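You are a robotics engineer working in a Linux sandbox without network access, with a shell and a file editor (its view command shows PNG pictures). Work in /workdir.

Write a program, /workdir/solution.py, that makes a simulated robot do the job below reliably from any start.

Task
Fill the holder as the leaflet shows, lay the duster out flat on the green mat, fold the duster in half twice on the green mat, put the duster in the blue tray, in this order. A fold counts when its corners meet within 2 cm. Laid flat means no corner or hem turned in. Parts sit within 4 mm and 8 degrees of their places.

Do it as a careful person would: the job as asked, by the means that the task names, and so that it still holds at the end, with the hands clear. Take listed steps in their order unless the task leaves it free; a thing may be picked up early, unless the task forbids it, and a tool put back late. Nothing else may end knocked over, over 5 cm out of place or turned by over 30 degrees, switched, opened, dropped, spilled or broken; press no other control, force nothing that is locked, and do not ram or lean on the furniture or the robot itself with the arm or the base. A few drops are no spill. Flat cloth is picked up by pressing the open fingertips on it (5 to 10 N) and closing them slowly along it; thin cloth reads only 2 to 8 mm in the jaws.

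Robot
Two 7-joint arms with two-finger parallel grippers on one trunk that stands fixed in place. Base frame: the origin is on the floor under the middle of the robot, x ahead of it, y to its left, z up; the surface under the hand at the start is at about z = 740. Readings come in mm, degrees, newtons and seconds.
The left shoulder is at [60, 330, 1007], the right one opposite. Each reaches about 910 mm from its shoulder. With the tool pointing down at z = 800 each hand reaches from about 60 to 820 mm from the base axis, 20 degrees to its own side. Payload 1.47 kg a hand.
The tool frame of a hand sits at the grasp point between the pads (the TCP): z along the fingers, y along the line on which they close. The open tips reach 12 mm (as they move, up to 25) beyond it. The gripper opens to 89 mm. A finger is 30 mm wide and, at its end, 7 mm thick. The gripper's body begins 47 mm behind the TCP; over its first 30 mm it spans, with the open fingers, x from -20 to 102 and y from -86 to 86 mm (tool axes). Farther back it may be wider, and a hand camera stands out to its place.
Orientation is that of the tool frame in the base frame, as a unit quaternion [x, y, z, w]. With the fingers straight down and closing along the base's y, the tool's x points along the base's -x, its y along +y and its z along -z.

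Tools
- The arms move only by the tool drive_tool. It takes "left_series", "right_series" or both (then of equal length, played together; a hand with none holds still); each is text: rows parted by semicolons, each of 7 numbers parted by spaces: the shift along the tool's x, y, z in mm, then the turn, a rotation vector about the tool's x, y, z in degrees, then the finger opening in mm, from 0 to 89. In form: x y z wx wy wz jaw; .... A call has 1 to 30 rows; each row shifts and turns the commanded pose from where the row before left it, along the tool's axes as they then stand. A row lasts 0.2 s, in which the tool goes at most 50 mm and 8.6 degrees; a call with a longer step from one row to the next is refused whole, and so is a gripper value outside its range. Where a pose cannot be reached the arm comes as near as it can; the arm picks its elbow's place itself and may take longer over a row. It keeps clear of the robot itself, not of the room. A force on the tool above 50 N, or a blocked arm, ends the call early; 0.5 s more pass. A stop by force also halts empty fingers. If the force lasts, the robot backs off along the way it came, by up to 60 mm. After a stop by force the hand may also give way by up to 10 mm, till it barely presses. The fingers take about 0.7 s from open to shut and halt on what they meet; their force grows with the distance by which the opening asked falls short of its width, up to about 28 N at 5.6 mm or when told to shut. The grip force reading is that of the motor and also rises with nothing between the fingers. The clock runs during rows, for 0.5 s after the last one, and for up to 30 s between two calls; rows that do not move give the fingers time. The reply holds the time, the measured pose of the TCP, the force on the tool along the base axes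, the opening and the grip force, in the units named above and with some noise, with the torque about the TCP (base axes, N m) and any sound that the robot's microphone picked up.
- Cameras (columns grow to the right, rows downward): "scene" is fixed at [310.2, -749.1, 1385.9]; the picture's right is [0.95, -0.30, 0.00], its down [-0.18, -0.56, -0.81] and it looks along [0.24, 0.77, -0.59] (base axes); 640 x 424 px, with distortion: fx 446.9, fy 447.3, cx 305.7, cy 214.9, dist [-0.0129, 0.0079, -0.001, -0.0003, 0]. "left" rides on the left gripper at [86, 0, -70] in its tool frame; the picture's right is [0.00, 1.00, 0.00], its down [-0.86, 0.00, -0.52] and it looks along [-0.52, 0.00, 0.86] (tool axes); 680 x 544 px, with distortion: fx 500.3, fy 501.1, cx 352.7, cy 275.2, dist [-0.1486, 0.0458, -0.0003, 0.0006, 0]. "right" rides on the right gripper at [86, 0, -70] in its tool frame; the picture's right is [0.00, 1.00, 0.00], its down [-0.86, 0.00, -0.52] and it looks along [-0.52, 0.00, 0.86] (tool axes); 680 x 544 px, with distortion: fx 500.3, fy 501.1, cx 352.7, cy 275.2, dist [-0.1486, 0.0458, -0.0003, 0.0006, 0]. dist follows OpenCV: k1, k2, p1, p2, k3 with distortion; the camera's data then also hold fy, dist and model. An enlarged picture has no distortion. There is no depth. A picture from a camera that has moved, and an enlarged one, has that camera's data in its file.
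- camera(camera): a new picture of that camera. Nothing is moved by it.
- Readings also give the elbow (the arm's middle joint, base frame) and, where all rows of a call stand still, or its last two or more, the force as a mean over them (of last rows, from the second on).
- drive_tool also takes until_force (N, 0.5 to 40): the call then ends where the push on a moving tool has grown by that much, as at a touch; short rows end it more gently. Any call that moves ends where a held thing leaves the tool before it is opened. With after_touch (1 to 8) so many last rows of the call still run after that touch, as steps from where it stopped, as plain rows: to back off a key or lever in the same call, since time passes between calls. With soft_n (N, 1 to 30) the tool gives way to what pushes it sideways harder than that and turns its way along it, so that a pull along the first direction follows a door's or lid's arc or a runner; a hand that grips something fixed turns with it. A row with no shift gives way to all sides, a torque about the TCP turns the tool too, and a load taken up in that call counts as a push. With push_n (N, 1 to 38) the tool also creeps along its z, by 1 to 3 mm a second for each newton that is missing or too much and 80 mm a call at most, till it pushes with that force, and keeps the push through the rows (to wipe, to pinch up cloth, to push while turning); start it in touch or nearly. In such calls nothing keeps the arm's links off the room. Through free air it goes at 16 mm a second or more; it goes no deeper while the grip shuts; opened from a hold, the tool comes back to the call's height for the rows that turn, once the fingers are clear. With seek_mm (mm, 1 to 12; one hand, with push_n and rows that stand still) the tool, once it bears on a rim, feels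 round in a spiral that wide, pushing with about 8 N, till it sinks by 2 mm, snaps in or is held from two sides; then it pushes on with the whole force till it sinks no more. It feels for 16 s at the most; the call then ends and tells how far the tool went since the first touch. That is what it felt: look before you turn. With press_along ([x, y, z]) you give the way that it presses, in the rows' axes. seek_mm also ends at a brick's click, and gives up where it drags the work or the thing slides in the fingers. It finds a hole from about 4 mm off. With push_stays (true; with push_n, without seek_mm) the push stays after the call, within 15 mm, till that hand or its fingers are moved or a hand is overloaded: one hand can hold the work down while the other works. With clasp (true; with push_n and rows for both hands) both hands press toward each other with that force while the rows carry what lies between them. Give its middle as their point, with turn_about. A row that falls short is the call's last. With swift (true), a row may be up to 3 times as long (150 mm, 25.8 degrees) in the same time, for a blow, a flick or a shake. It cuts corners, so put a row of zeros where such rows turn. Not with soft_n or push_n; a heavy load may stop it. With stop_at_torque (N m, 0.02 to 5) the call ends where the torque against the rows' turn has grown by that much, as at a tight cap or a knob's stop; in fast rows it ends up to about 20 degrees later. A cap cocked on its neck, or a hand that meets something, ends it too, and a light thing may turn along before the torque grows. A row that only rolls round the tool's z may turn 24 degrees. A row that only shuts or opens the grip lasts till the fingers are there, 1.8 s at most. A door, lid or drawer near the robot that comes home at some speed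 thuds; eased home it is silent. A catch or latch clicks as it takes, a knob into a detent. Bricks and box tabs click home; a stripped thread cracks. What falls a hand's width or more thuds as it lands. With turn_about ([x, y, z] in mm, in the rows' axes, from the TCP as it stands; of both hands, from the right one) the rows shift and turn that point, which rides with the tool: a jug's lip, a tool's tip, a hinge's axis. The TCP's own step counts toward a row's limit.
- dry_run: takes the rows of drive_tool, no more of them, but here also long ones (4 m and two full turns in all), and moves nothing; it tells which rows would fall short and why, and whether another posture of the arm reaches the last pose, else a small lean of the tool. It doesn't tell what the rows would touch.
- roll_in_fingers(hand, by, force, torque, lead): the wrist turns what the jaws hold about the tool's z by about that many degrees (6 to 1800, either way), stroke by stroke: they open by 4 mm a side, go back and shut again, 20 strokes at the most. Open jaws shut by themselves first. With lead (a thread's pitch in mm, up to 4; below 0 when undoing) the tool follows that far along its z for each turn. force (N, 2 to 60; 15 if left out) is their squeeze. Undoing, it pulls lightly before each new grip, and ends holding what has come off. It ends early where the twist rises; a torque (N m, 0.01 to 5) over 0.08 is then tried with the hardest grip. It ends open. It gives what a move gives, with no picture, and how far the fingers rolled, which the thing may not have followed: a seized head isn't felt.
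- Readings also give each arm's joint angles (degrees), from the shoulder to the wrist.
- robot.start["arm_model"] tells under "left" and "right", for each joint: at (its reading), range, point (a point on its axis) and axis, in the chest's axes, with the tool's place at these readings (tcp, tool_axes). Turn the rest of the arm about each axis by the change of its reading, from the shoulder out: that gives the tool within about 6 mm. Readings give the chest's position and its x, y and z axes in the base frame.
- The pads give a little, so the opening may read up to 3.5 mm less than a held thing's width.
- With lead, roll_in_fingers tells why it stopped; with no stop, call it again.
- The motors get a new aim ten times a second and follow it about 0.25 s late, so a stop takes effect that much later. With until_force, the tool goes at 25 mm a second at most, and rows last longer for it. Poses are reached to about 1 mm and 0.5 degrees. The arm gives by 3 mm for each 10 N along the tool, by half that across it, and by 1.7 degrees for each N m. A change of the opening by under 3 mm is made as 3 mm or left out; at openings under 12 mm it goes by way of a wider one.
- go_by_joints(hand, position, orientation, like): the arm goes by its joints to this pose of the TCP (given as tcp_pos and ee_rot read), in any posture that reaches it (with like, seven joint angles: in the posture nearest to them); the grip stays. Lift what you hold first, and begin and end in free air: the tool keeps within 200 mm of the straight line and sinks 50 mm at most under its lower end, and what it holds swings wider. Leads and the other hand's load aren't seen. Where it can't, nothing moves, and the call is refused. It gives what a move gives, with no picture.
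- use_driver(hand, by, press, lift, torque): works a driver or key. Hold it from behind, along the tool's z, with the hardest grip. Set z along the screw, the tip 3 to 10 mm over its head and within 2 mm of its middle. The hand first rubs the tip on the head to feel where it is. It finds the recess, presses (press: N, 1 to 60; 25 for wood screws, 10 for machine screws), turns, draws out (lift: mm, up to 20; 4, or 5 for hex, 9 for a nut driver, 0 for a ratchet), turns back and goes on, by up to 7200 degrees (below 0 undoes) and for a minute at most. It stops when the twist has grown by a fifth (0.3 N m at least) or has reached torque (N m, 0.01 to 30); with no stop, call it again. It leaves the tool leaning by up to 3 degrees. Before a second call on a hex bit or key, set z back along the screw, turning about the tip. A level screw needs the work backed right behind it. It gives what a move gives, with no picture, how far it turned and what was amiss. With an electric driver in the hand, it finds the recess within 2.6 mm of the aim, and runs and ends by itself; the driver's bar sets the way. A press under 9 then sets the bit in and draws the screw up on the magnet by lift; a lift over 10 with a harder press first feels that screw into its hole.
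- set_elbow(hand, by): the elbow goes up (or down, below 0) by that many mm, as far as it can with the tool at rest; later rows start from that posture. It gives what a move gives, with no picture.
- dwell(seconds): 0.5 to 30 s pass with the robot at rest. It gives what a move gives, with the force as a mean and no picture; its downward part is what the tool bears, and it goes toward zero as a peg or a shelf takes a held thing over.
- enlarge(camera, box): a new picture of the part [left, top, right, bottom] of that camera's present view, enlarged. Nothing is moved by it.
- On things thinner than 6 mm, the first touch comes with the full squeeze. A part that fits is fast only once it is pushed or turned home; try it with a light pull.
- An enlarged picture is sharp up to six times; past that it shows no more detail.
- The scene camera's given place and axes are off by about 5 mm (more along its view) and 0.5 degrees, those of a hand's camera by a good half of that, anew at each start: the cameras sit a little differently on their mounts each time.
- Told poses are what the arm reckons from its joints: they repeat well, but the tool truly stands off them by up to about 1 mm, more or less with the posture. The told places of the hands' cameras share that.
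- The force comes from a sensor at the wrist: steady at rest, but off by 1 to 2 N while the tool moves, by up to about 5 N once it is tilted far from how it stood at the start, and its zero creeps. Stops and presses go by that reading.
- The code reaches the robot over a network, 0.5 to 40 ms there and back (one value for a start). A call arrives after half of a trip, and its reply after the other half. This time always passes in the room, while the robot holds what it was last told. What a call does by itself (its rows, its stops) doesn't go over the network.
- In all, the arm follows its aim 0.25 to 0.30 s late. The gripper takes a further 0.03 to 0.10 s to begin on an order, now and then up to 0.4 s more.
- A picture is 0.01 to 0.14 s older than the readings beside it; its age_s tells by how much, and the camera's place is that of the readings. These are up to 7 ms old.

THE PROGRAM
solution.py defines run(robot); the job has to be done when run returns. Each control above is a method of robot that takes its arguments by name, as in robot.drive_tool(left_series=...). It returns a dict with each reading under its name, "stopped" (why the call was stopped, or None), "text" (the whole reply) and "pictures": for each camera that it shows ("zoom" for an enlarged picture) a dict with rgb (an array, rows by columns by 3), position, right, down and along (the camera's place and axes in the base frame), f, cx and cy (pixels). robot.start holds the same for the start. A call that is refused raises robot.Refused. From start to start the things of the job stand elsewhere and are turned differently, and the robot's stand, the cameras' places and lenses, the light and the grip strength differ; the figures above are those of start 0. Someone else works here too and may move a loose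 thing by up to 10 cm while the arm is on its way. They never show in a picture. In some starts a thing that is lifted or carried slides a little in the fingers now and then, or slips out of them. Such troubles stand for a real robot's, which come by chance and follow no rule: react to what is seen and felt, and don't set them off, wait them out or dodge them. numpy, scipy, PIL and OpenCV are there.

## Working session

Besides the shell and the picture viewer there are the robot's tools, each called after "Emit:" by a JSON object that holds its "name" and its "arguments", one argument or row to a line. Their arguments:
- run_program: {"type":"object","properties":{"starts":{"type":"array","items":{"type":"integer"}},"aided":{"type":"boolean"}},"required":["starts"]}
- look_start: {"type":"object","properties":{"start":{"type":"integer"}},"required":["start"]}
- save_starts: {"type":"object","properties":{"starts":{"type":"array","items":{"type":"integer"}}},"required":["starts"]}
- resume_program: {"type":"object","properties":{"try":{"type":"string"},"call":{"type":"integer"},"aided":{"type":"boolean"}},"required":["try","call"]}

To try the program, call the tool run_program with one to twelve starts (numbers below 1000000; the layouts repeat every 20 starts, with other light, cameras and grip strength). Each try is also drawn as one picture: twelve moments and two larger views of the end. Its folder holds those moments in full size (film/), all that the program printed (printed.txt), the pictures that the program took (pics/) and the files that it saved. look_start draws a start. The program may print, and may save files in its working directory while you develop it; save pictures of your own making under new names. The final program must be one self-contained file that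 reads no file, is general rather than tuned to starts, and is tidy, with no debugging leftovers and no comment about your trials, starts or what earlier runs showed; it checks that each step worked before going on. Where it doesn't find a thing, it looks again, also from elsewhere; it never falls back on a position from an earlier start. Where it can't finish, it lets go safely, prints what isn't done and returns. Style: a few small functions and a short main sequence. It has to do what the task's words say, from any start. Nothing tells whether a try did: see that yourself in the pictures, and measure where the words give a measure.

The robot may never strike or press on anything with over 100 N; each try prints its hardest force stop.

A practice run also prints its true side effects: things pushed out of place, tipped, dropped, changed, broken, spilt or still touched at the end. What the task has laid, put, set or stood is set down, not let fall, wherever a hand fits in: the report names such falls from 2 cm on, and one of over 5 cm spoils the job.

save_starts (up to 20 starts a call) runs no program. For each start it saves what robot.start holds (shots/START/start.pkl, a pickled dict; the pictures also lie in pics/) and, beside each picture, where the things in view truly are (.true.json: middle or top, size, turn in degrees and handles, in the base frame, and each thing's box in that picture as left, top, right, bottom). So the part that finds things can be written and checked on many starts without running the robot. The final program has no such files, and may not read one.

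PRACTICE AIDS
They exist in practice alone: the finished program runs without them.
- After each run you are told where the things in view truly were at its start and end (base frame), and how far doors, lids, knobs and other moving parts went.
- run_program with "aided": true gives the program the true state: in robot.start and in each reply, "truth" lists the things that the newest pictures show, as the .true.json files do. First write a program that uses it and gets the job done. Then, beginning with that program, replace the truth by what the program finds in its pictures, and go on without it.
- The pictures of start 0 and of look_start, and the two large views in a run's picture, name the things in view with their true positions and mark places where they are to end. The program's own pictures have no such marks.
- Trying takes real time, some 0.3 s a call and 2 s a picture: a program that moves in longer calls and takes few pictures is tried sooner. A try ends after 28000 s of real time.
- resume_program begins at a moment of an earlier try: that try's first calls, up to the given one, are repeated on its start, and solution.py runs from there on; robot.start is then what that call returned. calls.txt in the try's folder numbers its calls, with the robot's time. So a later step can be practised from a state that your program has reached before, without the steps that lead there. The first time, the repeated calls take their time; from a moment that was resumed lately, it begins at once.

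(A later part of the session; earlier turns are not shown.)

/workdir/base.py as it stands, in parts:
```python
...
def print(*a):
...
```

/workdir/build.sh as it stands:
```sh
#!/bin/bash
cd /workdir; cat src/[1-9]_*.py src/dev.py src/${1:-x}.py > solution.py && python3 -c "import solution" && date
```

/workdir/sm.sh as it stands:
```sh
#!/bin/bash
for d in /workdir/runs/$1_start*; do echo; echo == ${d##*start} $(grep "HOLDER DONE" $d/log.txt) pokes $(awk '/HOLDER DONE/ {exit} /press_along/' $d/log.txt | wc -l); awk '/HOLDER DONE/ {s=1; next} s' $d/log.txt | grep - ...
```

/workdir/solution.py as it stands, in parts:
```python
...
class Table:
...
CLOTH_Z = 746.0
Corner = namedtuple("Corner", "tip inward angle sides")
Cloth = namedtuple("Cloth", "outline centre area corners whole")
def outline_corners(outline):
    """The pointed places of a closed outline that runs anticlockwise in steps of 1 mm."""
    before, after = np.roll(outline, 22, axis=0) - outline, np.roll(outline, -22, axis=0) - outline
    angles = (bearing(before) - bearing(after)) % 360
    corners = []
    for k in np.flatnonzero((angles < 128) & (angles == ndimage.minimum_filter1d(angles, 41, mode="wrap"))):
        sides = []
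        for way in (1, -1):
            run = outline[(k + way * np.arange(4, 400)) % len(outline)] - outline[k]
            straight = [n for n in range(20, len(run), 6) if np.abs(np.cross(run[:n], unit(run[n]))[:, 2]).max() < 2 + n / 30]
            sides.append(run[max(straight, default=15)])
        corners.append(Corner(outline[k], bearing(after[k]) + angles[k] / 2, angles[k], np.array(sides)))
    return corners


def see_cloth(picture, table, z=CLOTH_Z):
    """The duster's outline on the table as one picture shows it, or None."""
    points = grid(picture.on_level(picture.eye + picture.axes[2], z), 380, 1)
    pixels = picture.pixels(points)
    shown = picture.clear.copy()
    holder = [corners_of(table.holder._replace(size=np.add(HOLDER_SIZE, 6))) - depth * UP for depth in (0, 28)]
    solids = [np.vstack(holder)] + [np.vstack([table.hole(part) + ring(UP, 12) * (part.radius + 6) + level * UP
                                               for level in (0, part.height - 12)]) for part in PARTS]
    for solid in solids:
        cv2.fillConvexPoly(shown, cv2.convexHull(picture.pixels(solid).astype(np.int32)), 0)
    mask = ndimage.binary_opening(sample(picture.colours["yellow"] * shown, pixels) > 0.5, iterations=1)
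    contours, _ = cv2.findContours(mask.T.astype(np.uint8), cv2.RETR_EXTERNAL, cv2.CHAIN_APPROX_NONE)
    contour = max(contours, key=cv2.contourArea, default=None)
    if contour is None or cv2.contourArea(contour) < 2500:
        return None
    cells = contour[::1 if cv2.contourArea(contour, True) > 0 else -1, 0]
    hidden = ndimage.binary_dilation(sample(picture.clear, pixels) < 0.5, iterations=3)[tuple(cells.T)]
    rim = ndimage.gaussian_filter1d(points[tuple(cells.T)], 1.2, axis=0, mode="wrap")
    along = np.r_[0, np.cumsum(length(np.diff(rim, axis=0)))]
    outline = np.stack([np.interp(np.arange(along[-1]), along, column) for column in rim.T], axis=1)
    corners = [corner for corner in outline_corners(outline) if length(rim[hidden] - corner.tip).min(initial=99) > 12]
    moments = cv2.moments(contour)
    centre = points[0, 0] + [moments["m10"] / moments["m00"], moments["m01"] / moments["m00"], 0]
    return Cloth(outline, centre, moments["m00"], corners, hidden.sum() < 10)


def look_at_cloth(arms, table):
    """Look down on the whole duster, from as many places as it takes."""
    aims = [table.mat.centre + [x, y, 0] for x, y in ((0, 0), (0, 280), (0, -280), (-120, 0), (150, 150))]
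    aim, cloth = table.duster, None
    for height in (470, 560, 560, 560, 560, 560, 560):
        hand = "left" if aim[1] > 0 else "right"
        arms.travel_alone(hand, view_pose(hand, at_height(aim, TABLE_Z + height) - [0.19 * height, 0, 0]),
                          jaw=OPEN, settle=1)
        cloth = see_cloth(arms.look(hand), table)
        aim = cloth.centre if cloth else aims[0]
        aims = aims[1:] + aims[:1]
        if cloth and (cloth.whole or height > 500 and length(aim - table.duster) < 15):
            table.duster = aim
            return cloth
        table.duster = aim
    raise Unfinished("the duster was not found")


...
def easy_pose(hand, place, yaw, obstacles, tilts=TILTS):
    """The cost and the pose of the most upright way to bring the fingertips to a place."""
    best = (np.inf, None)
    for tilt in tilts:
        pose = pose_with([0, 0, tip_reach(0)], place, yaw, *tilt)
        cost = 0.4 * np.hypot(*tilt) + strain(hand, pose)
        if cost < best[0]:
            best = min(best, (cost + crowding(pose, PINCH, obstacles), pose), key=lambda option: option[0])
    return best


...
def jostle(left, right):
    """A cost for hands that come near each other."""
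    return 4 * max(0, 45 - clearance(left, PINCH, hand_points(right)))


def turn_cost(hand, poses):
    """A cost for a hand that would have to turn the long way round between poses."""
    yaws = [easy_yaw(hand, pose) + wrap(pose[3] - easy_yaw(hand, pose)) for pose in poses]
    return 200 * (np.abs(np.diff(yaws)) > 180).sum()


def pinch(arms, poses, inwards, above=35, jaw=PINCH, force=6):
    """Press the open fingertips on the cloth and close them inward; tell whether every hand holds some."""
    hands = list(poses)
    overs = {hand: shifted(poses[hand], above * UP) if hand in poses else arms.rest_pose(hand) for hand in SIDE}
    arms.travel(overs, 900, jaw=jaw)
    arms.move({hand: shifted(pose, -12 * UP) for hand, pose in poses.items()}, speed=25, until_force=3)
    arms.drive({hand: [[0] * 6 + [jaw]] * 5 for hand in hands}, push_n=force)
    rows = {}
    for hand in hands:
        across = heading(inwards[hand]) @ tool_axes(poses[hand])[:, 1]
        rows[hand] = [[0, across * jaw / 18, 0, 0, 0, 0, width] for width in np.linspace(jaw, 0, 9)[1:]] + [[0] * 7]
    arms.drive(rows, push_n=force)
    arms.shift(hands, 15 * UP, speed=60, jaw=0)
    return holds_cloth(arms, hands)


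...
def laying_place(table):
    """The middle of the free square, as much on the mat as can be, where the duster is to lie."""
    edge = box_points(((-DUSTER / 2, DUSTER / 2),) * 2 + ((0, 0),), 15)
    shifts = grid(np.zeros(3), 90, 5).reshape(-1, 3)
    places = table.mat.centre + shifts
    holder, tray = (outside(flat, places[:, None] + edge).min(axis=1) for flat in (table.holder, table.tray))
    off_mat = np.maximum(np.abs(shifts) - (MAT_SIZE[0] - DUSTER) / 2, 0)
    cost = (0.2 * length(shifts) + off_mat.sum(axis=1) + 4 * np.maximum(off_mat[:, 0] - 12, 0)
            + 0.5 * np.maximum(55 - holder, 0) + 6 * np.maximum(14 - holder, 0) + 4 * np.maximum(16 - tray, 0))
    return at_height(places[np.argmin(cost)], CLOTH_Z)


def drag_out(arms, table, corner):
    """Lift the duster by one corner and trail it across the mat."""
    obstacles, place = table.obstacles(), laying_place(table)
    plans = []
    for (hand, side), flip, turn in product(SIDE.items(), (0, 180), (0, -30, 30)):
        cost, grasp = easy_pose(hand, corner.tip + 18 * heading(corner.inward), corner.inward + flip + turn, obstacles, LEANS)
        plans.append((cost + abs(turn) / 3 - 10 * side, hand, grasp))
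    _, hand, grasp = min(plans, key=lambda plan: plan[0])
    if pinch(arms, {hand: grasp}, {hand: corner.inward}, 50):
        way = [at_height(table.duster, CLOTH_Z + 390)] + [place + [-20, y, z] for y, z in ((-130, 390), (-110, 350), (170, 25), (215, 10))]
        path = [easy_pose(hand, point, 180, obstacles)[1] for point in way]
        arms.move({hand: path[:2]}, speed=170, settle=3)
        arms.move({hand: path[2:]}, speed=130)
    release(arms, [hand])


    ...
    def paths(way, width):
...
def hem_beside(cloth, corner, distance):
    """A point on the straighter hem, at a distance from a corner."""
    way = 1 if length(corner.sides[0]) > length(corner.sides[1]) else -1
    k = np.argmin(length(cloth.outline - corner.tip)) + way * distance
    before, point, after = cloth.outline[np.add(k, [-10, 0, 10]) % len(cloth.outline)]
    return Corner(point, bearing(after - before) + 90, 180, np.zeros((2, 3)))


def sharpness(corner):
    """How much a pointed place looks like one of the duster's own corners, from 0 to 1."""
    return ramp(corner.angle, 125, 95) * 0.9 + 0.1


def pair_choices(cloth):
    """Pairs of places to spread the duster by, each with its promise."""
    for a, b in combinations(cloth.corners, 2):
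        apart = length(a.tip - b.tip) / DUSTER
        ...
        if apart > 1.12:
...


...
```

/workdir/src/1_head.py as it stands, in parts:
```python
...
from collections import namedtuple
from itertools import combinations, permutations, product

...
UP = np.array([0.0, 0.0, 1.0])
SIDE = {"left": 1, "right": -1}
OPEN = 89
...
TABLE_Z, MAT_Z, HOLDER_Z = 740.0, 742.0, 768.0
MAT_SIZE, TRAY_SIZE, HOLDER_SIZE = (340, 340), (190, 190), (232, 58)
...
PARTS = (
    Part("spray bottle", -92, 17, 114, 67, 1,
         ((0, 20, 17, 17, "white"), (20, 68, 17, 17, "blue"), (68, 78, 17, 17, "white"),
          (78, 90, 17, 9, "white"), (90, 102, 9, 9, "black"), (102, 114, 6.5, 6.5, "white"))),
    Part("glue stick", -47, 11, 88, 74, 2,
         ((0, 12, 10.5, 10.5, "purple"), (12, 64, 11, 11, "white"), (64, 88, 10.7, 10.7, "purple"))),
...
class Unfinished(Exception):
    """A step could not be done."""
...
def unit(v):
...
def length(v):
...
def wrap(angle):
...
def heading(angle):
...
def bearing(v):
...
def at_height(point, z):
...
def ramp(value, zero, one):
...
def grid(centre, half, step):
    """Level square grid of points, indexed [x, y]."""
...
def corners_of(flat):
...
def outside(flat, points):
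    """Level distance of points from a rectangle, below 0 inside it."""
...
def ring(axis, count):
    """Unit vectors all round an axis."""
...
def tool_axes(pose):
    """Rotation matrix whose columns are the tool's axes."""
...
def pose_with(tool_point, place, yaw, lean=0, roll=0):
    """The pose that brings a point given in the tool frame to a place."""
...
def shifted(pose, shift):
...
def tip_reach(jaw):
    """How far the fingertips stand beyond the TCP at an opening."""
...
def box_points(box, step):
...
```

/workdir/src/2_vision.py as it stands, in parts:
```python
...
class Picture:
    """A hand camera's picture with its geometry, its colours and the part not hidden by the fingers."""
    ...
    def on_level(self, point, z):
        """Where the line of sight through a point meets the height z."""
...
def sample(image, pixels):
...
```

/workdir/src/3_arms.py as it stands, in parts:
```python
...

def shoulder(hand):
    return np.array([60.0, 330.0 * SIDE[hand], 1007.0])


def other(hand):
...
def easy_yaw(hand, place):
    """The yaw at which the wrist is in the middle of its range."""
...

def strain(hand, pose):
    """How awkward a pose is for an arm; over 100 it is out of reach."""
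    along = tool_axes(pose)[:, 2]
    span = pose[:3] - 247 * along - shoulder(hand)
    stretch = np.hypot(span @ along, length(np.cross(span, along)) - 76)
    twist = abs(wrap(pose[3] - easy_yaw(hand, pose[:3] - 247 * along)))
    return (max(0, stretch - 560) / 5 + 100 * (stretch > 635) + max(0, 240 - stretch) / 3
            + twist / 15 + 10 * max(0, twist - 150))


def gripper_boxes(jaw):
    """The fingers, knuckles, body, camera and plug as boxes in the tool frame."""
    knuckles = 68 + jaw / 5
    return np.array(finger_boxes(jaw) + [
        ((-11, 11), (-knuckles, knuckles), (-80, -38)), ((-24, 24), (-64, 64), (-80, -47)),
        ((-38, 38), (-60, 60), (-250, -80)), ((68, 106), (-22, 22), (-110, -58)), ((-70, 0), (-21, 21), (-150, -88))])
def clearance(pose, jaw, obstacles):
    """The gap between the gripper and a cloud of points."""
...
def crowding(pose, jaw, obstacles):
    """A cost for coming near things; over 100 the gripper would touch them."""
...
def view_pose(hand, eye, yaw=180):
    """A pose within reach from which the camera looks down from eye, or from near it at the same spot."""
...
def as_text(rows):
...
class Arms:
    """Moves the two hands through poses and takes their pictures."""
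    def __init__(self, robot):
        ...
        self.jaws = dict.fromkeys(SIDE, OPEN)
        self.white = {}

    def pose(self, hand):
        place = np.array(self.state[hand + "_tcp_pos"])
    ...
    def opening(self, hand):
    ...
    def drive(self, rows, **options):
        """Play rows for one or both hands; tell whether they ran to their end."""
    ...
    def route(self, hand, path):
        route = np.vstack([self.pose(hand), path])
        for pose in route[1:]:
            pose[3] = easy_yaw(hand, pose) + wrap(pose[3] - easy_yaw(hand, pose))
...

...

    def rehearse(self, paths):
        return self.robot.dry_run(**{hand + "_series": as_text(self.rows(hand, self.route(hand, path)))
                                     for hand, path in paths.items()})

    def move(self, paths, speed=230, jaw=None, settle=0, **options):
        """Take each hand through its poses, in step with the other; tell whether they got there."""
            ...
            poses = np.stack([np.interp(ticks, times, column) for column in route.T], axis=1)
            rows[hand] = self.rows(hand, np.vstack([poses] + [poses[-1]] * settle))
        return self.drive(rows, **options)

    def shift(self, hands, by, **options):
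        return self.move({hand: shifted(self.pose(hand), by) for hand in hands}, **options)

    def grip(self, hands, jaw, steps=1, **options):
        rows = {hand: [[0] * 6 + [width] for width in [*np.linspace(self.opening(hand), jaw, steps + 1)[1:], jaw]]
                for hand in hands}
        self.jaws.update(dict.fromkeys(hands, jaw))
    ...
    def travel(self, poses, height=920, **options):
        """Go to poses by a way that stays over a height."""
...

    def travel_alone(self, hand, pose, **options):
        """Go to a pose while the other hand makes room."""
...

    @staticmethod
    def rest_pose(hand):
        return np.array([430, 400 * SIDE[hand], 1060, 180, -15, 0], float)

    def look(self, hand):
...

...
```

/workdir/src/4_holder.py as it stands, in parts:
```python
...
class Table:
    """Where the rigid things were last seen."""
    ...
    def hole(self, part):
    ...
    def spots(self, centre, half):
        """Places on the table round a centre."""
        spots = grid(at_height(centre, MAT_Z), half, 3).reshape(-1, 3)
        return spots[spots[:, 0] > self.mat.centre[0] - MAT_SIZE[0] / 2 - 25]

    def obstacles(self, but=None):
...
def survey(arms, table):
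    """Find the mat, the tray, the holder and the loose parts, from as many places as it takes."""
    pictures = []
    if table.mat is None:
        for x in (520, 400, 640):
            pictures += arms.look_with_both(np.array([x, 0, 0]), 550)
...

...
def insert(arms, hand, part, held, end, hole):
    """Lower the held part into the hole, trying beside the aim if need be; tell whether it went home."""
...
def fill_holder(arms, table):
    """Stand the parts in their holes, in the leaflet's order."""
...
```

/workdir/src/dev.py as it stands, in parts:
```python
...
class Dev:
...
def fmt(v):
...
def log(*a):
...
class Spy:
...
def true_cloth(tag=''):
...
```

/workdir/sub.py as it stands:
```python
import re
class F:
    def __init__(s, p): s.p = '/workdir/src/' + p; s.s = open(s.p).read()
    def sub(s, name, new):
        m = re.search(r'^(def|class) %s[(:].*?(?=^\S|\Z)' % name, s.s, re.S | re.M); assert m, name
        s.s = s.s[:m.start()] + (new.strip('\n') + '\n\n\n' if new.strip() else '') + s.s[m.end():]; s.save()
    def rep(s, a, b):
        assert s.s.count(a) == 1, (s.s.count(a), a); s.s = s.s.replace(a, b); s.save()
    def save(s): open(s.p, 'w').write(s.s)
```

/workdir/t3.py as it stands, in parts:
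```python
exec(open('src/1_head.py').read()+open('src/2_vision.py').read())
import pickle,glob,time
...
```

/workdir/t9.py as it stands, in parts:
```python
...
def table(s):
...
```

View /workdir/v/a.jpg

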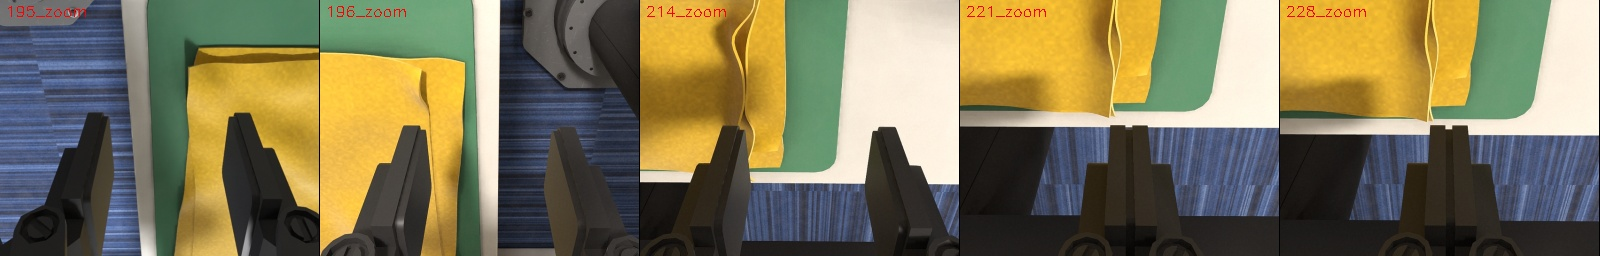

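```bash
cd /workdir && python3 - <<'EOF'
from sub import F
f=F('3_arms.py')
f.sub('strain','''
def strain(hand, pose):
    """How awkward a pose is for an arm; over 100 it is out of reach."""
    along = tool_axes(pose)[:, 2]
    flange = pose[:3] - 247 * along
    span = flange - shoulder(hand)
    wrist = span - 76 * unit(span - (span @ along) * along)
    stretch = length(wrist)
    elbow = np.arccos(np.clip((stretch ** 2 + 351 ** 2 - 298 ** 2) / (702 * stretch), -1, 1))
    forearm = np.degrees(np.arcsin(wrist[2] / stretch) - elbow) - 13
    bend = forearm + 90 - np.degrees(np.arctan2(along @ heading(bearing(span)), -along[2]))
    twist = abs(wrap(pose[3] - easy_yaw(hand, flange)))
    return (max(0, stretch - 560) / 5 + max(0, 240 - stretch) / 3 + 100 * (not 160 < stretch < 635)
            + 30 * ramp(bend, 15, -5) + twist / 15 + 10 * max(0, twist - 150))
''')
f.rep('''    def rehearse(self, paths):
        return self.robot.dry_run(**{hand + "_series": as_text(self.rows(hand, self.route(hand, path)))
                                     for hand, path in paths.items()})

''','')
f.rep('''        route = np.vstack([self.pose(hand), path])
''','''        route = np.vstack([self.unreached.get(hand, self.pose(hand)), path])
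''')
f.rep('''        self.white = {}
''','''        self.white = {}
        self.unreached = {}
''')
f.rep('''            rows[hand] = self.rows(hand, np.vstack([poses] + [poses[-1]] * settle))
        return self.drive(rows, **options)
''','''            rows[hand] = self.rows(hand, np.vstack([poses] + [poses[-1]] * settle))
        arrived = ran = self.drive(rows, **options)
        for hand, route in routes.items():
            self.unreached.pop(hand, None)
            if ran and hand + " hand out of reach" in self.state["text"]:
                self.unreached[hand] = route[-1]
                arrived = arrived and length(route[-1, :3] - self.pose(hand)[:3]) < 8
        return arrived
''')
f.rep('''    @staticmethod
    def rest_pose''','''    def untwist(self):
        """Bring an empty arm that has wound itself up back into its plain posture."""
        for hand in SIDE:
            if np.abs(self.state[hand + "_joint angles"])[[0, 2, 4]].max() > 100:
                rest = self.rest_pose(hand)
                self.travel_alone(hand, rest, height=1000)
                with suppress(self.robot.Refused):
                    self.state = self.robot.go_by_joints(
                        hand=hand, position=rest[:3].tolist(), like=PLAIN_POSTURE,
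                        orientation=Rotation.from_matrix(tool_axes(rest)).as_quat().tolist())
                    self.unreached.pop(hand, None)

    @staticmethod
    def rest_pose''')
f.rep('''def shoulder(hand):''','''PLAIN_POSTURE = [-10, -35, 0, 135, 0, 63, 0]


def shoulder(hand):''')
F('1_head.py').rep("from itertools","from contextlib import suppress\nfrom itertools")
F('4_holder.py').rep('''    pictures = []
    if table.mat is None:''','''    pictures = []
    arms.untwist()
    if table.mat is None:''')
EOF
cp src/5_cloth.py v/old_5_cloth.py
cat > src/5_cloth.py <<'EOF'
# ---------------------------------------------------------------- seeing the duster

DUSTER = 268
CLOTH_Z = 746.0
Corner = namedtuple("Corner", "tip inward angle sides")
Cloth = namedtuple("Cloth", "outline centre area corners frame whole")


def outline_corners(outline):
    """The pointed places of a closed outline that runs anticlockwise in steps of 1 mm."""
    before, after = np.roll(outline, 22, axis=0) - outline, np.roll(outline, -22, axis=0) - outline
    angles = (bearing(before) - bearing(after)) % 360
    corners = []
    for k in np.flatnonzero((angles < 128) & (angles == ndimage.minimum_filter1d(angles, 41, mode="wrap"))):
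        sides = []
        for way in (1, -1):
            run = outline[(k + way * np.arange(4, 400)) % len(outline)] - outline[k]
            straight = [n for n in range(20, len(run), 6)
                        if np.abs(np.cross(run[:n], unit(run[n]))[:, 2]).max() < 2 + n / 30]
            sides.append(run[max(straight, default=15)])
        corners.append(Corner(outline[k], bearing(after[k]) + angles[k] / 2, angles[k], np.array(sides)))
    return corners


def frame_of(outline):
    """Where the four edges of a roughly rectangular outline meet: far left, near left, near right, far right."""
    box = cv2.boxPoints(cv2.minAreaRect(outline[:, :2].astype(np.float32)))
    frame = np.c_[box, outline[:4, 2]]
    frame = frame[np.argsort(bearing(frame - frame.mean(axis=0)))]
    frame = np.roll(frame, -np.argmin(unit(edges_of(frame))[:, 0]), axis=0)
    for _ in range(3):
        normals = np.cross(unit(edges_of(frame)), UP)[:, :2]
        for k, corner in enumerate(frame):
            distances = length(outline - corner)
            nearby = outline[distances < distances.min() + 55, :2]
            both = normals[[k - 1, k]]
            corner[:2] = np.linalg.lstsq(both, (nearby @ both.T).max(axis=0), rcond=None)[0]
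    return frame


def edges_of(frame):
    return np.roll(frame, -1, axis=0) - frame


def see_cloth(picture, table):
    """The duster's outline on the table as one picture shows it, or None."""
    points = grid(picture.on_level(picture.eye + picture.axes[2], CLOTH_Z), 450, 1)
    pixels = picture.pixels(points)
    shown = picture.clear.copy()
    holder = [corners_of(table.holder._replace(size=np.add(HOLDER_SIZE, 6))) - depth * UP for depth in (0, 28)]
    solids = [np.vstack(holder)] + [np.vstack([table.hole(part) + ring(UP, 12) * (part.radius + 6) + level * UP
                                               for level in (0, part.height - 12)]) for part in PARTS]
    for solid in solids:
        cv2.fillConvexPoly(shown, cv2.convexHull(picture.pixels(solid).astype(np.int32)), 0)
    mask = ndimage.binary_opening(sample(picture.colours["yellow"] * shown, pixels) > 0.5)
    contours, _ = cv2.findContours(mask.T.astype(np.uint8), cv2.RETR_EXTERNAL, cv2.CHAIN_APPROX_NONE)
    contour = max(contours, key=cv2.contourArea, default=None)
    if contour is None or cv2.contourArea(contour) < 2500:
        return None
    cells = tuple(contour[::1 if cv2.contourArea(contour, True) > 0 else -1, 0].T)
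    hidden = ndimage.binary_dilation(sample(picture.clear, pixels) < 0.5, iterations=3, border_value=1)[cells]
    rim = ndimage.gaussian_filter1d(points[cells], 1.2, axis=0, mode="wrap")
    along = np.r_[0, np.cumsum(length(np.diff(rim, axis=0)))]
    outline = np.stack([np.interp(np.arange(along[-1]), along, column) for column in rim.T], axis=1)
    corners = [corner for corner in outline_corners(outline)
               if length(rim[hidden] - corner.tip).min(initial=99) > 12 and corner.tip[0] > table.near_edge()]
    moments = cv2.moments(contour)
    centre = points[0, 0] + [moments["m10"] / moments["m00"], moments["m01"] / moments["m00"], 0]
    return Cloth(outline, centre, moments["m00"], corners, frame_of(outline), hidden.sum() < 10)


def look_at_cloth(arms, table):
    """Look down on the whole duster, from as many places as it takes."""
    arms.untwist()
    elsewhere = iter(table.mat.centre + [x, y, 0] for x, y in product((0, -150, 200), (0, 280, -280)))
    for height in (470,) + (560,) * 8:
        aim = table.duster
        hand = "left" if aim[1] > 0 else "right"
        eye = at_height(aim, TABLE_Z + height) - [0.12 * height, 0, 0]
        arms.travel_alone(hand, view_pose(hand, eye), jaw=OPEN, settle=1)
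        cloth = see_cloth(arms.look(hand), table)
        table.duster = cloth.centre if cloth else next(elsewhere)
        if cloth and (cloth.whole or height > 500 and length(aim - cloth.centre) < 15):
            return cloth
    raise Unfinished("the duster was not found")


def dents(cloth):
    """How much is missing from the outline at each corner of its frame."""
    return length(cloth.outline - cloth.frame[:, None]).min(axis=1)


def fullness(cloth):
    """The outline's area as a share of the square on its two longest edges."""
    return cloth.area / np.sort(length(edges_of(cloth.frame)))[2:].prod()


def lies_open(cloth):
    return cloth.area > 0.75 * DUSTER ** 2 and fullness(cloth) > 0.88


# ---------------------------------------------------------------- handling the duster

PINCH = 36
LEANS = [(lean, 0) for lean in (0, -12, 12, -24, 24, -36, 36)]
TILTS = sorted(product((0, -15, 15, -35, 35), repeat=2), key=lambda tilt: np.hypot(*tilt))


def fingertips(pose):
    return pose[:3] + tool_axes(pose)[:, 2] * tip_reach(0)


def tip_pose(place, *angles):
    """The pose with the shut fingertips over a place and their lowest corner at its height."""
    return pose_with([0, 0, tip_reach(0)], place + UP * (np.abs(tool_axes(angles)[2, :2]) @ [15, 7]), *angles)


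def easy_pose(hand, place, yaw, obstacles, tilts=TILTS, jaw=PINCH):
    """The cost and the pose of the most upright way to bring the fingertips to a place."""
    best = (np.inf, None)
    for tilt in tilts:
        pose = tip_pose(place, yaw, *tilt)
        cost = 0.7 * np.hypot(*tilt) + strain(hand, pose)
        if cost < best[0]:
            best = min(best, (cost + crowding(pose, jaw, obstacles), pose), key=lambda option: option[0])
    return best


def jostle(left, right):
    """A cost for hands that come near each other."""
    points = np.vstack([box_points(box, 45) for box in gripper_boxes(PINCH)[8:]])
    return 4 * max(0, 45 - clearance(left, PINCH, right[:3] + points @ tool_axes(right).T))


def turn_cost(hand, poses):
    """A cost for a hand that would have to turn the long way round between poses."""
    yaws = [easy_yaw(hand, pose) + wrap(pose[3] - easy_yaw(hand, pose)) for pose in poses]
    return 200 * (np.abs(np.diff(yaws)) > 180).sum()


def holds_cloth(arms, hands):
    return all(arms.opening(hand) > 0.6 for hand in hands)


def pinch(arms, poses, inwards, above, jaw=PINCH):
    """Press the open fingertips on the cloth and close them inward; tell whether every hand holds some."""
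    overs = {hand: shifted(poses[hand], above * UP) if hand in poses else arms.rest_pose(hand) for hand in SIDE}
    if not arms.travel(overs, 900, jaw=jaw):
        return False
    arms.move({hand: shifted(pose, -12 * UP) for hand, pose in poses.items()}, speed=25, until_force=3)
    arms.drive({hand: [[0] * 6 + [jaw]] * 5 for hand in poses}, push_n=6)
    rows = {}
    for hand, pose in poses.items():
        step = inwards[hand] @ tool_axes(pose)[:, 1] * jaw / 17
        rows[hand] = [[0, step, 0, 0, 0, 0, width] for width in np.linspace(jaw, 0, 9)[1:]] + [[0] * 7]
    arms.drive(rows, push_n=6)
    arms.move({hand: shifted(arms.pose(hand), 15 * UP + 9 * inwards[hand]) for hand in poses}, speed=60, jaw=0)
    return holds_cloth(arms, poses)


def carry_down(arms, paths, speed):
    """Follow paths that end on the table, on to their end even if the cloth slips from a hand."""
    if not arms.move(paths, speed=speed) and "left the tool" in (arms.state["stopped"] or ""):
        arms.move({hand: path[-1] for hand, path in paths.items()}, speed=speed)


def release(arms, hands, onward=0 * UP, jaw=24, stroke=0):
    """Open the leading finger, smooth the pinched edge onward with the other one, and rise."""
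    rows = {}
    for hand in hands:
        axes = tool_axes(arms.pose(hand))
        ahead = np.sign(onward @ axes[:, 1]) * axes[:, 1] * (jaw - arms.opening(hand)) / 8
        step = (ahead + UP * max(0, -2 * ahead[2])) @ axes
        rows[hand] = [[*step, 0, 0, 0, width] for width in np.linspace(arms.opening(hand), jaw, 5)[1:]]
    arms.drive(rows)
    arms.shift(hands, onward * stroke, speed=50, jaw=jaw)
    arms.shift(hands, 60 * UP, speed=100)


# ---------------------------------------------------------------- laying the duster flat

def laying_place(table):
    """The middle of the free square, as much on the mat as can be, where the duster is to lie."""
    edge = box_points(((-DUSTER / 2, DUSTER / 2),) * 2 + ((0, 0),), 15)
    shifts = grid(np.zeros(3), 90, 5).reshape(-1, 3)
    places = table.mat.centre + shifts
    holder, tray = (outside(flat, places[:, None] + edge).min(axis=1) for flat in (table.holder, table.tray))
    off_mat = np.maximum(np.abs(shifts) - (MAT_SIZE[0] - DUSTER) / 2 + 5, 0)
    cost = (0.2 * length(shifts) + off_mat.sum(axis=1) + 4 * np.maximum(off_mat[:, 0] - 12, 0)
            + 0.5 * np.maximum(65 - holder, 0) + 6 * np.maximum(14 - holder, 0)
            + 0.5 * np.maximum(40 - tray, 0) + 4 * np.maximum(16 - tray, 0))
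    return at_height(places[np.argmin(cost)], CLOTH_Z)


def drag_out(arms, table, corner):
    """Lift the duster by one corner and trail it across the mat."""
    obstacles, place = table.obstacles(), laying_place(table)
    inward = heading(corner.inward)
    plans = []
    for (hand, side), flip, turn in product(SIDE.items(), (0, 180), (0, -30, 30)):
        cost, grasp = easy_pose(hand, corner.tip + 14 * inward, corner.inward + flip + turn, obstacles, LEANS)
        way = [at_height(corner.tip, 960)] + [place + [-20, side * y, z] for y, z in ((-130, 330), (110, 40), (130, 25))]
        costs, path = zip(*(easy_pose(hand, point, 180, obstacles) for point in way))
        plans.append((cost + max(costs) + abs(turn) / 3 - 10 * side, hand, grasp, path))
    cost, hand, grasp, path = min(plans, key=lambda plan: plan[0])
    if cost > 170:
        return False
    if pinch(arms, {hand: grasp}, {hand: inward}, 50):
        carry_down(arms, {hand: [shifted(grasp, 130 * UP), *path]}, 130)
        table.duster = place
    release(arms, [hand])
    return True


def plan_spread(table, corners):
    """The cost, the grasps, their inward directions and the later yaws of the best way to take two corners."""
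    obstacles, place = table.obstacles(), laying_place(table)
    plans = []
    for pair in permutations(corners):
        apart = pair[0].tip - pair[1].tip
        if apart[1] < -0.2 * length(apart):
            continue
        options = []
        for (hand, side), corner in zip(SIDE.items(), pair):
            options.append([])
            line = bearing(-side * apart)
            point = corner.tip + 8 * heading(corner.inward) + 9 * heading(line)
            for flip, turn in product((0, 180), (0, -25, 25, -50, 50)):
                taking, grasp = easy_pose(hand, point, line + flip + turn, obstacles, LEANS)
                putting, end = easy_pose(hand, place + [100, side * 120, 0], flip + turn - side * 90, obstacles)
                options[-1].append((taking + putting + abs(turn) / 2 + turn_cost(hand, [grasp, end]), grasp, end))
        for left, right in product(*(sorted(option, key=lambda entry: entry[0])[:4] for option in options)):
            cost = left[0] + right[0] + jostle(left[1], right[1]) + jostle(left[2], right[2])
            details = (left[1], right[1]), [heading(corner.inward) for corner in pair], (left[2][3], right[2][3])
            plans.append((cost, *(dict(zip(SIDE, both)) for both in details)))
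    return min(plans, key=lambda plan: plan[0])


def plan_landing(table, yaws, width):
    """The poses, a width apart at the far side of the laying place, in which to let go of the hem."""
    obstacles, place = table.obstacles(), laying_place(table)
    ahead = DUSTER / 2 - (18 if width < 1.05 * DUSTER else 55)
    plans = []
    for back, aside in product((0, 12, 25, 50, 90), (0, -15, 15, -40, 40, 90)):
        ends = {hand: easy_pose(hand, place + [ahead - back + 28, aside + side * width / 2, 0], yaws[hand], obstacles)
                for hand, side in SIDE.items()}
        cost = sum(end[0] + crowding(shifted(end[1], [-28, 0, 0]), 0, obstacles) for end in ends.values())
        cost += 3 * back + 1.5 * abs(aside) + jostle(ends["left"][1], ends["right"][1])
        plans.append((cost, {hand: shifted(end[1], [-28, 0, 0]) for hand, end in ends.items()}))
    return min(plans, key=lambda plan: plan[0])[1]


def span(arms):
    return length(fingertips(arms.pose("left")) - fingertips(arms.pose("right")))


def part_hands(arms, by, **options):
    return arms.move({hand: shifted(arms.pose(hand), [0, side * by / 2, 0]) for hand, side in SIDE.items()}, **options)


def spread(arms, table, corners):
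    """Lift the duster by two places on its hem, pull it taut and trail it onto the mat; tell whether that was tried."""
    cost, grasps, inwards, yaws = plan_spread(table, corners)
    if cost > 190:
        return False
    obstacles, place = table.obstacles(), laying_place(table)

    def abreast(x, z, width):
        return {hand: easy_pose(hand, place + [x, side * width / 2, z], yaws[hand], obstacles)[1]
                for hand, side in SIDE.items()}

    if not pinch(arms, grasps, inwards, 35):
        release(arms, SIDE)
        return True
    arms.shift(SIDE, 130 * UP, speed=130)
    arms.move(abreast(-DUSTER / 2 - 50, DUSTER + 20, span(arms) - 6), speed=130, settle=2)
    if holds_cloth(arms, SIDE):
        part_hands(arms, 1.45 * DUSTER - span(arms), speed=9, until_force=2)
        part_hands(arms, -4)
    starts, ends = abreast(-DUSTER / 2 - 35, DUSTER - 30, span(arms)), plan_landing(table, yaws, span(arms))
    carry_down(arms, {hand: [starts[hand], shifted(ends[hand], [-40, 0, 25]), ends[hand]] for hand in SIDE}, 110)
    release(arms, SIDE, heading(0), 28, 18)
    table.duster = place
    return True


def hem_beside(cloth, corner, distance):
    """A point on the straighter hem, at a distance from a corner."""
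    way = 1 if length(corner.sides[0]) > length(corner.sides[1]) else -1
    k = np.argmin(length(cloth.outline - corner.tip)) + way * distance
    before, point, after = cloth.outline[np.add(k, [-10, 0, 10]) % len(cloth.outline)]
    return Corner(point, bearing(after - before) + 90, 180, np.zeros((2, 3)))


def sharpness(corner):
    """How much a pointed place looks like one of the duster's own corners, from 0 to 1."""
    return ramp(corner.angle, 125, 95) * 0.9 + 0.1


def pair_choices(cloth):
    """Pairs of places to spread the duster by, each with its promise."""
    for a, b in combinations(cloth.corners, 2):
        apart = length(a.tip - b.tip) / DUSTER
        hem = max((a.sides @ unit(b.tip - a.tip)).max(), (b.sides @ unit(a.tip - b.tip)).max()) / DUSTER
        promise = sharpness(a) * sharpness(b)
        if apart > 1.12:
            a, b = sorted((a, b), key=lambda corner: corner.angle)
            yield 0.3 * promise, (a, hem_beside(cloth, b, 90))
        elif apart > 0.55:
            likely = (0.25 + 0.4 * ramp(apart, 0.65, 0.9) + 0.35 * min(hem, 1)) * (1 - 0.6 * ramp(apart, 1.05, 1.12))
            yield promise * likely, (a, b)


def open_out(arms, table, cloth, chance):
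    """One go at opening the duster, by two likely corners or else by one."""
    choices = sorted(pair_choices(cloth), key=lambda choice: -choice[0] * chance.uniform(0.75, 1))
    corners = sorted(cloth.corners, key=lambda corner: corner.angle - 0.3 * length(corner.tip - cloth.centre)
                     + chance.uniform(0, 25))
    if not (any(spread(arms, table, pair) for promise, pair in choices if promise > 0.12)
            or any(drag_out(arms, table, corner) for corner in corners)):
        raise Unfinished("the duster lies where no hand can take it")


def smooth_corner(arms, table, cloth, corner):
    """Stroke a curled corner outward with the shut fingertips."""
    outward, obstacles = unit(corner - cloth.centre), table.obstacles()
    plans = [(*easy_pose(hand, corner + 4 * outward - UP, bearing(outward) + turn, obstacles, jaw=0), hand)
             for hand, turn in product(SIDE, (-90, 90))]
    cost, end, hand = min(plans, key=lambda plan: plan[0])
    start = shifted(end, -55 * outward)
    if cost < 100 and arms.travel_alone(hand, shifted(start, 15 * UP), jaw=0):
        arms.move({hand: [start, end, shifted(end, 30 * UP)]}, speed=50)


def lay_flat(arms, table, chance):
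    """Spread the duster on the mat till it lies with no corner or hem turned in; give how it lies."""
    smoothed = False
    for _ in range(24):
        cloth = look_at_cloth(arms, table)
        laid = lies_open(cloth) and length(cloth.centre - laying_place(table)) < 40
        if laid and dents(cloth).max() < 10 and fullness(cloth) > 0.92:
            return cloth
        smoothed = laid and not smoothed
        if smoothed:
            for corner in cloth.frame[dents(cloth) > 7]:
                smooth_corner(arms, table, cloth, corner)
        else:
            open_out(arms, table, cloth, chance)
    raise Unfinished("the duster would not lie flat")


# ---------------------------------------------------------------- folding the duster and putting it away

# How deep an edge is pinched, how far the outer finger is tipped down, and how high it is let go.
Bite = namedtuple("Bite", "depth tip level")
SINGLE, DOUBLE, PACKET = Bite(24, 2, 1), Bite(40, 5, 5), Bite(46, 7, 7)
TUNE = dict(rise=0, extra=4)


def edge_grasp(hand, point, inward, bite, obstacles):
    """The cost and the pose of the best way to pinch all layers of an edge at a point."""
    plans = []
    for flip, turn, deeper in product((-90, 90), (0, -15, 15), (0, 7)):
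        yaw = bearing(inward) + flip + turn
        tilts = [(lean, -np.sign(flip) * bite.tip) for lean in (0, -10, 10, -20, 20)]
        cost, pose = easy_pose(hand, point + inward * (bite.depth / 2 - 5 + deeper), yaw, obstacles, tilts, bite.depth + 10)
        plans.append((cost + abs(turn) + abs(pose[4]) + 3 * deeper, pose))
    return plans


def plan_fold(hand, edge, goal, shares, bite, obstacles):
    """Ways for a hand to carry a point of an edge onto the opposite edge: cost, grasp and path."""
    onward = unit(goal.mean(axis=0) - edge.mean(axis=0))
    plans = []
    for rank, share in enumerate(shares):
        start, end = [1 - share, share] @ edge, [1 - share, share] @ goal
        for taking, grasp in edge_grasp(hand, start, onward, bite, obstacles):
            held = at_height(fingertips(grasp), CLOTH_Z) + onward * (bite.depth / 2 + 4)
            run = end + start - 2 * held + onward * TUNE["extra"]
            putting, last = easy_pose(hand, held + run + UP * bite.level, grasp[3], obstacles, LEANS)
            putting += crowding(shifted(last, onward * (bite.depth + 20)), 42, obstacles)
            path = [shifted(last, UP * up * (length(run) / 2 + TUNE["rise"]) - run * back)
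                    for back, up in ((0.8, 0.45), (0.52, 1), (0.46, 1), (0.1, 0.3), (0, 0))]
            plans.append((taking + putting + 15 * rank + turn_cost(hand, [grasp, last]), grasp, path))
    return sorted(plans, key=lambda plan: plan[0])[:5]


def fold(arms, plans, onward, bite):
    """Pinch an edge and lay it over; tell whether it was held all the way."""
    if not pinch(arms, {hand: plan[1] for hand, plan in plans.items()}, dict.fromkeys(plans, onward), 20, bite.depth + 10):
        release(arms, plans, -onward, 30, 15)
        return False
    carry_down(arms, {hand: plan[2] for hand, plan in plans.items()}, 80)
    held = holds_cloth(arms, plans)
    release(arms, plans, onward, 42, bite.depth)
    return held


def fold_toward(arms, table, cloth):
    """Lay the two far corners on the near ones."""
    far, near, obstacles = cloth.frame[[0, 3]], cloth.frame[[1, 2]], table.obstacles()
    options = [plan_fold(hand, far[::side], near[::side], (0.055, 0.12, 0.2), SINGLE, obstacles)
               for hand, side in SIDE.items()]
    both = min(product(*options), key=lambda pair: pair[0][0] + pair[1][0] + jostle(pair[0][1], pair[1][1]))
    return (max(plan[0] for plan in both) < 170
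            and fold(arms, dict(zip(SIDE, both)), unit((near - far).mean(axis=0)), SINGLE))


def fold_across(arms, table, cloth):
    """Lay one short edge of the halved duster on the other."""
    left, right, obstacles = cloth.frame[[0, 1]], cloth.frame[[3, 2]], table.obstacles()
    options = [(plan_fold(hand, edge, goal, (0.55,), DOUBLE, obstacles)[0], hand, unit((goal - edge).mean(axis=0)))
               for hand, (edge, goal) in product(SIDE, ((right, left), (left, right)))]
    plan, hand, onward = min(options, key=lambda option: option[0][0] - 20 * option[2][1])
    return plan[0] < 170 and fold(arms, {hand: plan}, onward, DOUBLE), onward


def put_away(arms, table, cloth, inward):
    """Lift the folded duster by its closed edge and trail it over the rim into the tray."""
    middles = cloth.frame + edges_of(cloth.frame) / 2
    spine = np.argmin(middles @ inward)
    inward = np.cross(UP, unit(edges_of(cloth.frame)[spine]))
    size = np.ptp(middles @ inward)
    hanging, obstacles = size - PACKET.depth, table.obstacles()
    plans = []
    for hand, way in product(SIDE, table.tray.yaw + np.arange(0, 360, 90)):
        turn, onward = wrap(way - bearing(-inward)), heading(way)
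        end = at_height(table.tray.centre, CLOTH_Z + PACKET.level) + onward * (hanging - size / 2)
        trail = [end - onward * back + UP * up for back, up in ((hanging + 70, hanging + 35), (45, 35), (0, 0))]
        for taking, grasp in edge_grasp(hand, middles[spine], inward, PACKET, obstacles):
            path = [tip_pose(point, grasp[3] + turn, 0, 0) for point in trail]
            costs = [strain(hand, pose) + crowding(pose, PINCH, obstacles) for pose in path]
            room = outside(table.holder, trail[0]) - size / 2
            plans.append((taking + max(costs) + abs(turn) / 5 + turn_cost(hand, [grasp, *path]) + 3 * max(0, 20 - room),
                          hand, grasp, path, onward))
    _, hand, grasp, path, onward = min(plans, key=lambda plan: plan[0])
    if not pinch(arms, {hand: grasp}, {hand: inward}, 25, PACKET.depth + 10):
        return release(arms, [hand], -inward, 30, 15)
    carry_down(arms, {hand: [shifted(grasp, inward * hanging / 2 + UP * (hanging + 40)), *path]}, 80)
    release(arms, [hand], onward, 36, 14)
    table.duster = table.tray.centre


EOF
python3 - <<'EOF'
import sys; sys.path.insert(0,'/workdir')
from sub import F
f=F('4_holder.py')
f.rep('''        return spots[spots[:, 0] > self.mat.centre[0] - MAT_SIZE[0] / 2 - 25]
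''','''        return spots[spots[:, 0] > self.near_edge()]

    def near_edge(self):
        return self.mat.centre[0] - MAT_SIZE[0] / 2 - 22
''')
f=F('dev.py')
f.rep("'pinch', 'plan_spread')","""'pinch', 'plan_spread')
def act(name):
    f = globals()[name]
    def g(arms, *a, **k):
        n = Dev.calls; log('>>', name); r = f(arms, *a, **k)
        log('ACT' if Dev.calls > n else 'skip', name, r); return r
    globals()[name] = g
for name in ('spread', 'drag_out', 'smooth_corner', 'fold_toward', 'fold_across', 'put_away'): act(name)
_lac = look_at_cloth
def look_at_cloth(arms, table, *a, **k):
    cloth = _lac(arms, table, *a, **k); own = true_cloth()
    log('SEEN p%d' % Dev.n, 'area', cloth.area / DUSTER ** 2, 'full', fullness(cloth), 'dents', dents(cloth).round().astype(int), 'edges', length(edges_of(cloth.frame)).round().astype(int), 'frame', cloth.frame[:, :2].round().astype(int))
    return cloth
look_at_cloth.__name__ = 'look_at_cloth'
_rel = release
def release(arms, hands, *a, **k):
    log('HELD', [arms.opening(h) for h in hands], span(arms) if len(hands) == 2 else '')
    return _rel(arms, hands, *a, **k)""")
EOF
cat > src/x.py <<'EOF'
def closeup(arms, table, cloth, points):
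    hand = 'left' if arms.pose('left')[2] > arms.pose('right')[2] else 'right'
    p = Picture(Dev.shot, arms.white[hand], arms.pose(hand), 89); px = p.pixels(np.array(points))
    lo, hi = np.maximum(px.min(0) - 25, 0).astype(int), np.minimum(px.max(0) + 25, [679, 543]).astype(int)
    try: arms.robot.enlarge(camera=hand, box=[*lo.tolist(), *hi.tolist()])
    except arms.robot.Refused: pass
def run(robot):
    arms = Arms(Spy(robot)); table = Table()
    try:
        fill_holder(arms, table)
        log('HOLDER DONE')
        table.duster = table.heap.mean(axis=0); table.heap = np.zeros((0, 3))
        rng = np.random.default_rng(abs(int(table.duster[1] * 100)))
        cloth = lay_flat(arms, table, rng); closeup(arms, table, cloth, cloth.frame)
        TUNE.update(rise=float(rng.choice([-6, 4])), extra=float(rng.choice([2, 8]))); log('ACT', TUNE)
        fold_toward(arms, table, cloth)
        cloth = look_at_cloth(arms, table); closeup(arms, table, cloth, cloth.frame)
        TUNE.update(rise=float(rng.choice([-6, 4])), extra=float(rng.choice([8, 14]))); log('ACT', TUNE)
        _, onward = fold_across(arms, table, cloth)
        cloth = look_at_cloth(arms, table); closeup(arms, table, cloth, cloth.frame)
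        put_away(arms, table, cloth, onward)
        cloth = look_at_cloth(arms, table); closeup(arms, table, cloth, cloth.frame)
    except Exception:
        import traceback; log(traceback.format_exc())
    log('DONE')
EOF
./build.sh x
cat > t10.py <<'EOF'
import numpy as np, solution as S, t9, time
S.log=lambda *a: None
out=[]
def fake_fold(arms, plans, onward, bite): out.append(' '.join(f"{h[0]} c{p[0]:.0f} {S.fmt(p[1][3:].round().astype(int))} e{p[2][-1][4]:.0f}" for h,p in plans.items())+f' on{S.bearing(onward):.0f}'); return True
S.fold=fake_fold
def fake_pinch(arms, poses, *a): out.append(' '.join(h[0]+S.fmt(p[3:].round().astype(int)) for h,p in poses.items())); return True
S.pinch=fake_pinch; S.release=lambda *a: None
S.carry_down=lambda arms, paths, sp: out.append(' '.join(S.fmt(p[-1].round().astype(int))+str([int(S.strain(h,q)) for q in p]) for h,p in paths.items()))
def cl(p,x0,x1,y0,y1): return S.Cloth(None,p,0,[],p+np.array([[x1,y1,0],[x0,y1,0],[x0,y0,0],[x1,y0,0.]]),True)
for s in range(20):
    t=t9.table(s); p=S.laying_place(t); out.clear(); t0=time.time()
    e=S.plan_landing(t,dict(left=-90,right=90),240); p2=S.at_height((S.fingertips(e['left'])+S.fingertips(e['right']))/2-[116,0,0],746); t1=time.time()
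    S.fold_toward(None,t,cl(p2,-134,134,-134,134)); _,on=S.fold_across(None,t,cl(p2,-134,0,-134,134)); S.put_away(None,t,cl(p2,-134,0,*sorted((0,134*on[1]))),on)
    print(s,S.fmt((p-t.mat.centre)[:2].astype(int)),S.fmt((p2-p)[:2].round().astype(int)),[S.fmt(x[4:].astype(int)) for x in e.values()],' | '.join(out),'%.1f %.1f'%(t1-t0,time.time()-t1))
EOF
python3 t10.py
```

```text
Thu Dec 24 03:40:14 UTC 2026
0 [-30,5] [0,0] ['[0,0]', '[0,0]'] l c17 [270,0,-2] e0 r c10 [270,0,-2] e0 on180 | r c9 [180,0,-5] e0 on90 | r[180,0,-7] | [490,-323,777,178,0,0][2, 1, 0, 0] 0.8 0.9
1 [-30,60] [0,0] ['[0,0]', '[-15,-15]'] l c26 [270,0,-2] e-12 r c27 [270,0,-2] e0 on180 | l c18 [-180,0,5] e0 on-90 | r[-180,0,7] | [372,-163,777,-180,0,0][3, 0, 1, 1] 0.8 0.9
2 [-10,5] [0,0] ['[0,0]', '[0,-15]'] l c14 [90,0,2] e0 r c22 [90,0,2] e0 on180 | r c7 [180,0,-5] e0 on90 | r[180,0,-7] | [492,-456,777,168,0,0][2, 1, 0, 0] 0.6 1.1
3 [-25,30] [0,0] ['[0,15]', '[0,0]'] l c15 [90,0,2] e0 r c20 [90,0,2] e0 on180 | r c9 [180,0,-5] e0 on90 | r[180,0,-7] | [576,-290,777,185,0,0][2, 1, 0, 0] 1.0 0.9
4 [0,0] [0,0] ['[0,0]', '[0,0]'] l c17 [270,0,-2] e0 r c9 [270,0,-2] e0 on180 | l c9 [180,0,-5] e0 on90 | r[180,0,-7] | [416,-263,777,174,0,0][3, 2, 1, 1] 0.5 0.6
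5 [-20,0] [0,0] ['[0,15]', '[0,0]'] l c23 [90,0,2] e0 r c17 [90,0,2] e0 on180 | r c7 [180,0,-5] e0 on90 | r[180,0,-7] | [457,-463,777,186,0,0][2, 0, 1, 1] 0.7 0.7
6 [-35,0] [0,0] ['[0,0]', '[15,-15]'] l c9 [90,0,2] e0 r c43 [90,10,2] e0 on180 | r c8 [180,0,-5] e0 on90 | r[180,0,-7] | [456,-385,777,179,0,0][2, 1, 0, 0] 0.9 1.1
7 [-30,0] [0,0] ['[-35,35]', '[0,0]'] l c83 [255,-10,-2] e0 r c40 [90,0,2] e-24 on180 | l c12 [180,0,-5] e0 on90 | r[180,0,-7] | [430,-392,777,181,0,0][3, 0, 0, 0] 1.1 1.0
8 [-30,-20] [0,0] ['[0,15]', '[0,0]'] l c24 [90,0,2] e0 r c20 [90,0,2] e0 on180 | r c9 [180,0,-5] e0 on90 | r[180,0,-7] | [527,-313,777,185,0,0][3, 1, 0, 0] 0.9 0.7
9 [-30,-5] [0,0] ['[0,0]', '[0,-15]'] l c11 [90,0,2] e0 r c65 [255,-20,-2] e0 on180 | l c8 [180,0,-5] e0 on90 | r[180,0,-7] | [523,-266,777,180,0,0][3, 1, 0, 0] 0.6 1.3
10 [0,-75] [0,-15] ['[-35,35]', '[0,0]'] l c54 [105,10,2] e0 r c60 [285,0,-2] e0 on180 | r c8 [180,0,-5] e0 on90 | r[180,0,-7] | [520,-280,777,176,0,0][2, 1, 1, 0] 1.8 1.2
11 [-30,5] [0,0] ['[0,0]', '[15,0]'] l c8 [90,0,2] e0 r c44 [75,0,2] e-12 on180 | l c11 [180,0,-5] e0 on90 | r[180,0,-7] | [434,-400,777,182,0,0][2, 0, 0, 0] 0.9 1.1
12 [-40,-5] [-12,0] ['[-15,35]', '[0,0]'] l c57 [105,-20,2] e0 r c11 [270,0,-2] e0 on180 | r c7 [180,0,-5] e0 on90 | r[180,0,-7] | [505,-416,777,181,0,0][2, 0, 0, 0] 1.0 1.0
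13 [-30,30] [0,0] ['[0,0]', '[-35,-35]'] l c36 [270,0,-2] e-24 r c33 [270,0,-2] e0 on180 | r c11 [180,0,-5] e0 on90 | r[180,0,-7] | [349,-270,777,186,0,0][4, 2, 3, 7] 1.2 1.2
14 [-30,5] [0,0] ['[0,0]', '[0,-15]'] l c8 [90,0,2] e0 r c28 [90,0,2] e0 on180 | r c9 [180,0,-5] e0 on90 | r[180,0,-7] | [412,-352,777,190,0,0][3, 0, 0, 0] 0.8 0.9
15 [-30,0] [0,0] ['[0,0]', '[0,-15]'] l c8 [90,0,2] e0 r c28 [90,0,2] e0 on180 | r c7 [180,0,-5] e0 on90 | r[180,0,-7] | [495,-419,777,178,0,0][2, 0, 0, 0] 0.7 1.2
16 [-15,0] [0,0] ['[0,0]', '[0,-15]'] l c15 [90,0,2] e0 r c16 [90,0,2] e0 on180 | r c8 [180,0,-5] e0 on90 | r[180,0,-7] | [550,-368,777,186,0,0][2, 0, 0, 0] 0.7 0.7
17 [-15,0] [0,0] ['[0,0]', '[0,0]'] l c15 [90,0,2] e0 r c16 [90,0,2] e0 on180 | r c8 [180,0,-5] e0 on90 | r[180,0,-7] | [595,-370,777,181,0,0][2, 0, 0, 0] 0.6 0.8
18 [-30,0] [0,0] ['[0,0]', '[0,0]'] l c8 [90,0,2] e0 r c16 [90,0,2] e0 on180 | r c7 [180,0,-5] e0 on90 | r[180,0,-7] | [522,-416,777,172,0,0][2, 1, 0, 0] 0.6 0.9
19 [-30,5] [0,-40] ['[0,15]', '[15,0]'] l c9 [90,0,2] e0 r c55 [90,10,2] e-24 on180 | l c21 [180,0,-5] e0 on90 | r[180,0,-7] | [408,-358,777,177,0,0][3, 1, 0, 0] 1.4 1.3Traceback (most recent call last):
  File "<stdin>", line 11, in <module>
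  File "/workdir/sub.py", line 8, in rep
    assert s.s.count(a) == 1, (s.s.count(a), a); s.s = s.s.replace(a, b); s.save()
           ^^^^^^^^^^^^^^^^^
AssertionError: (0, "'pinch', 'plan_spread')")
```

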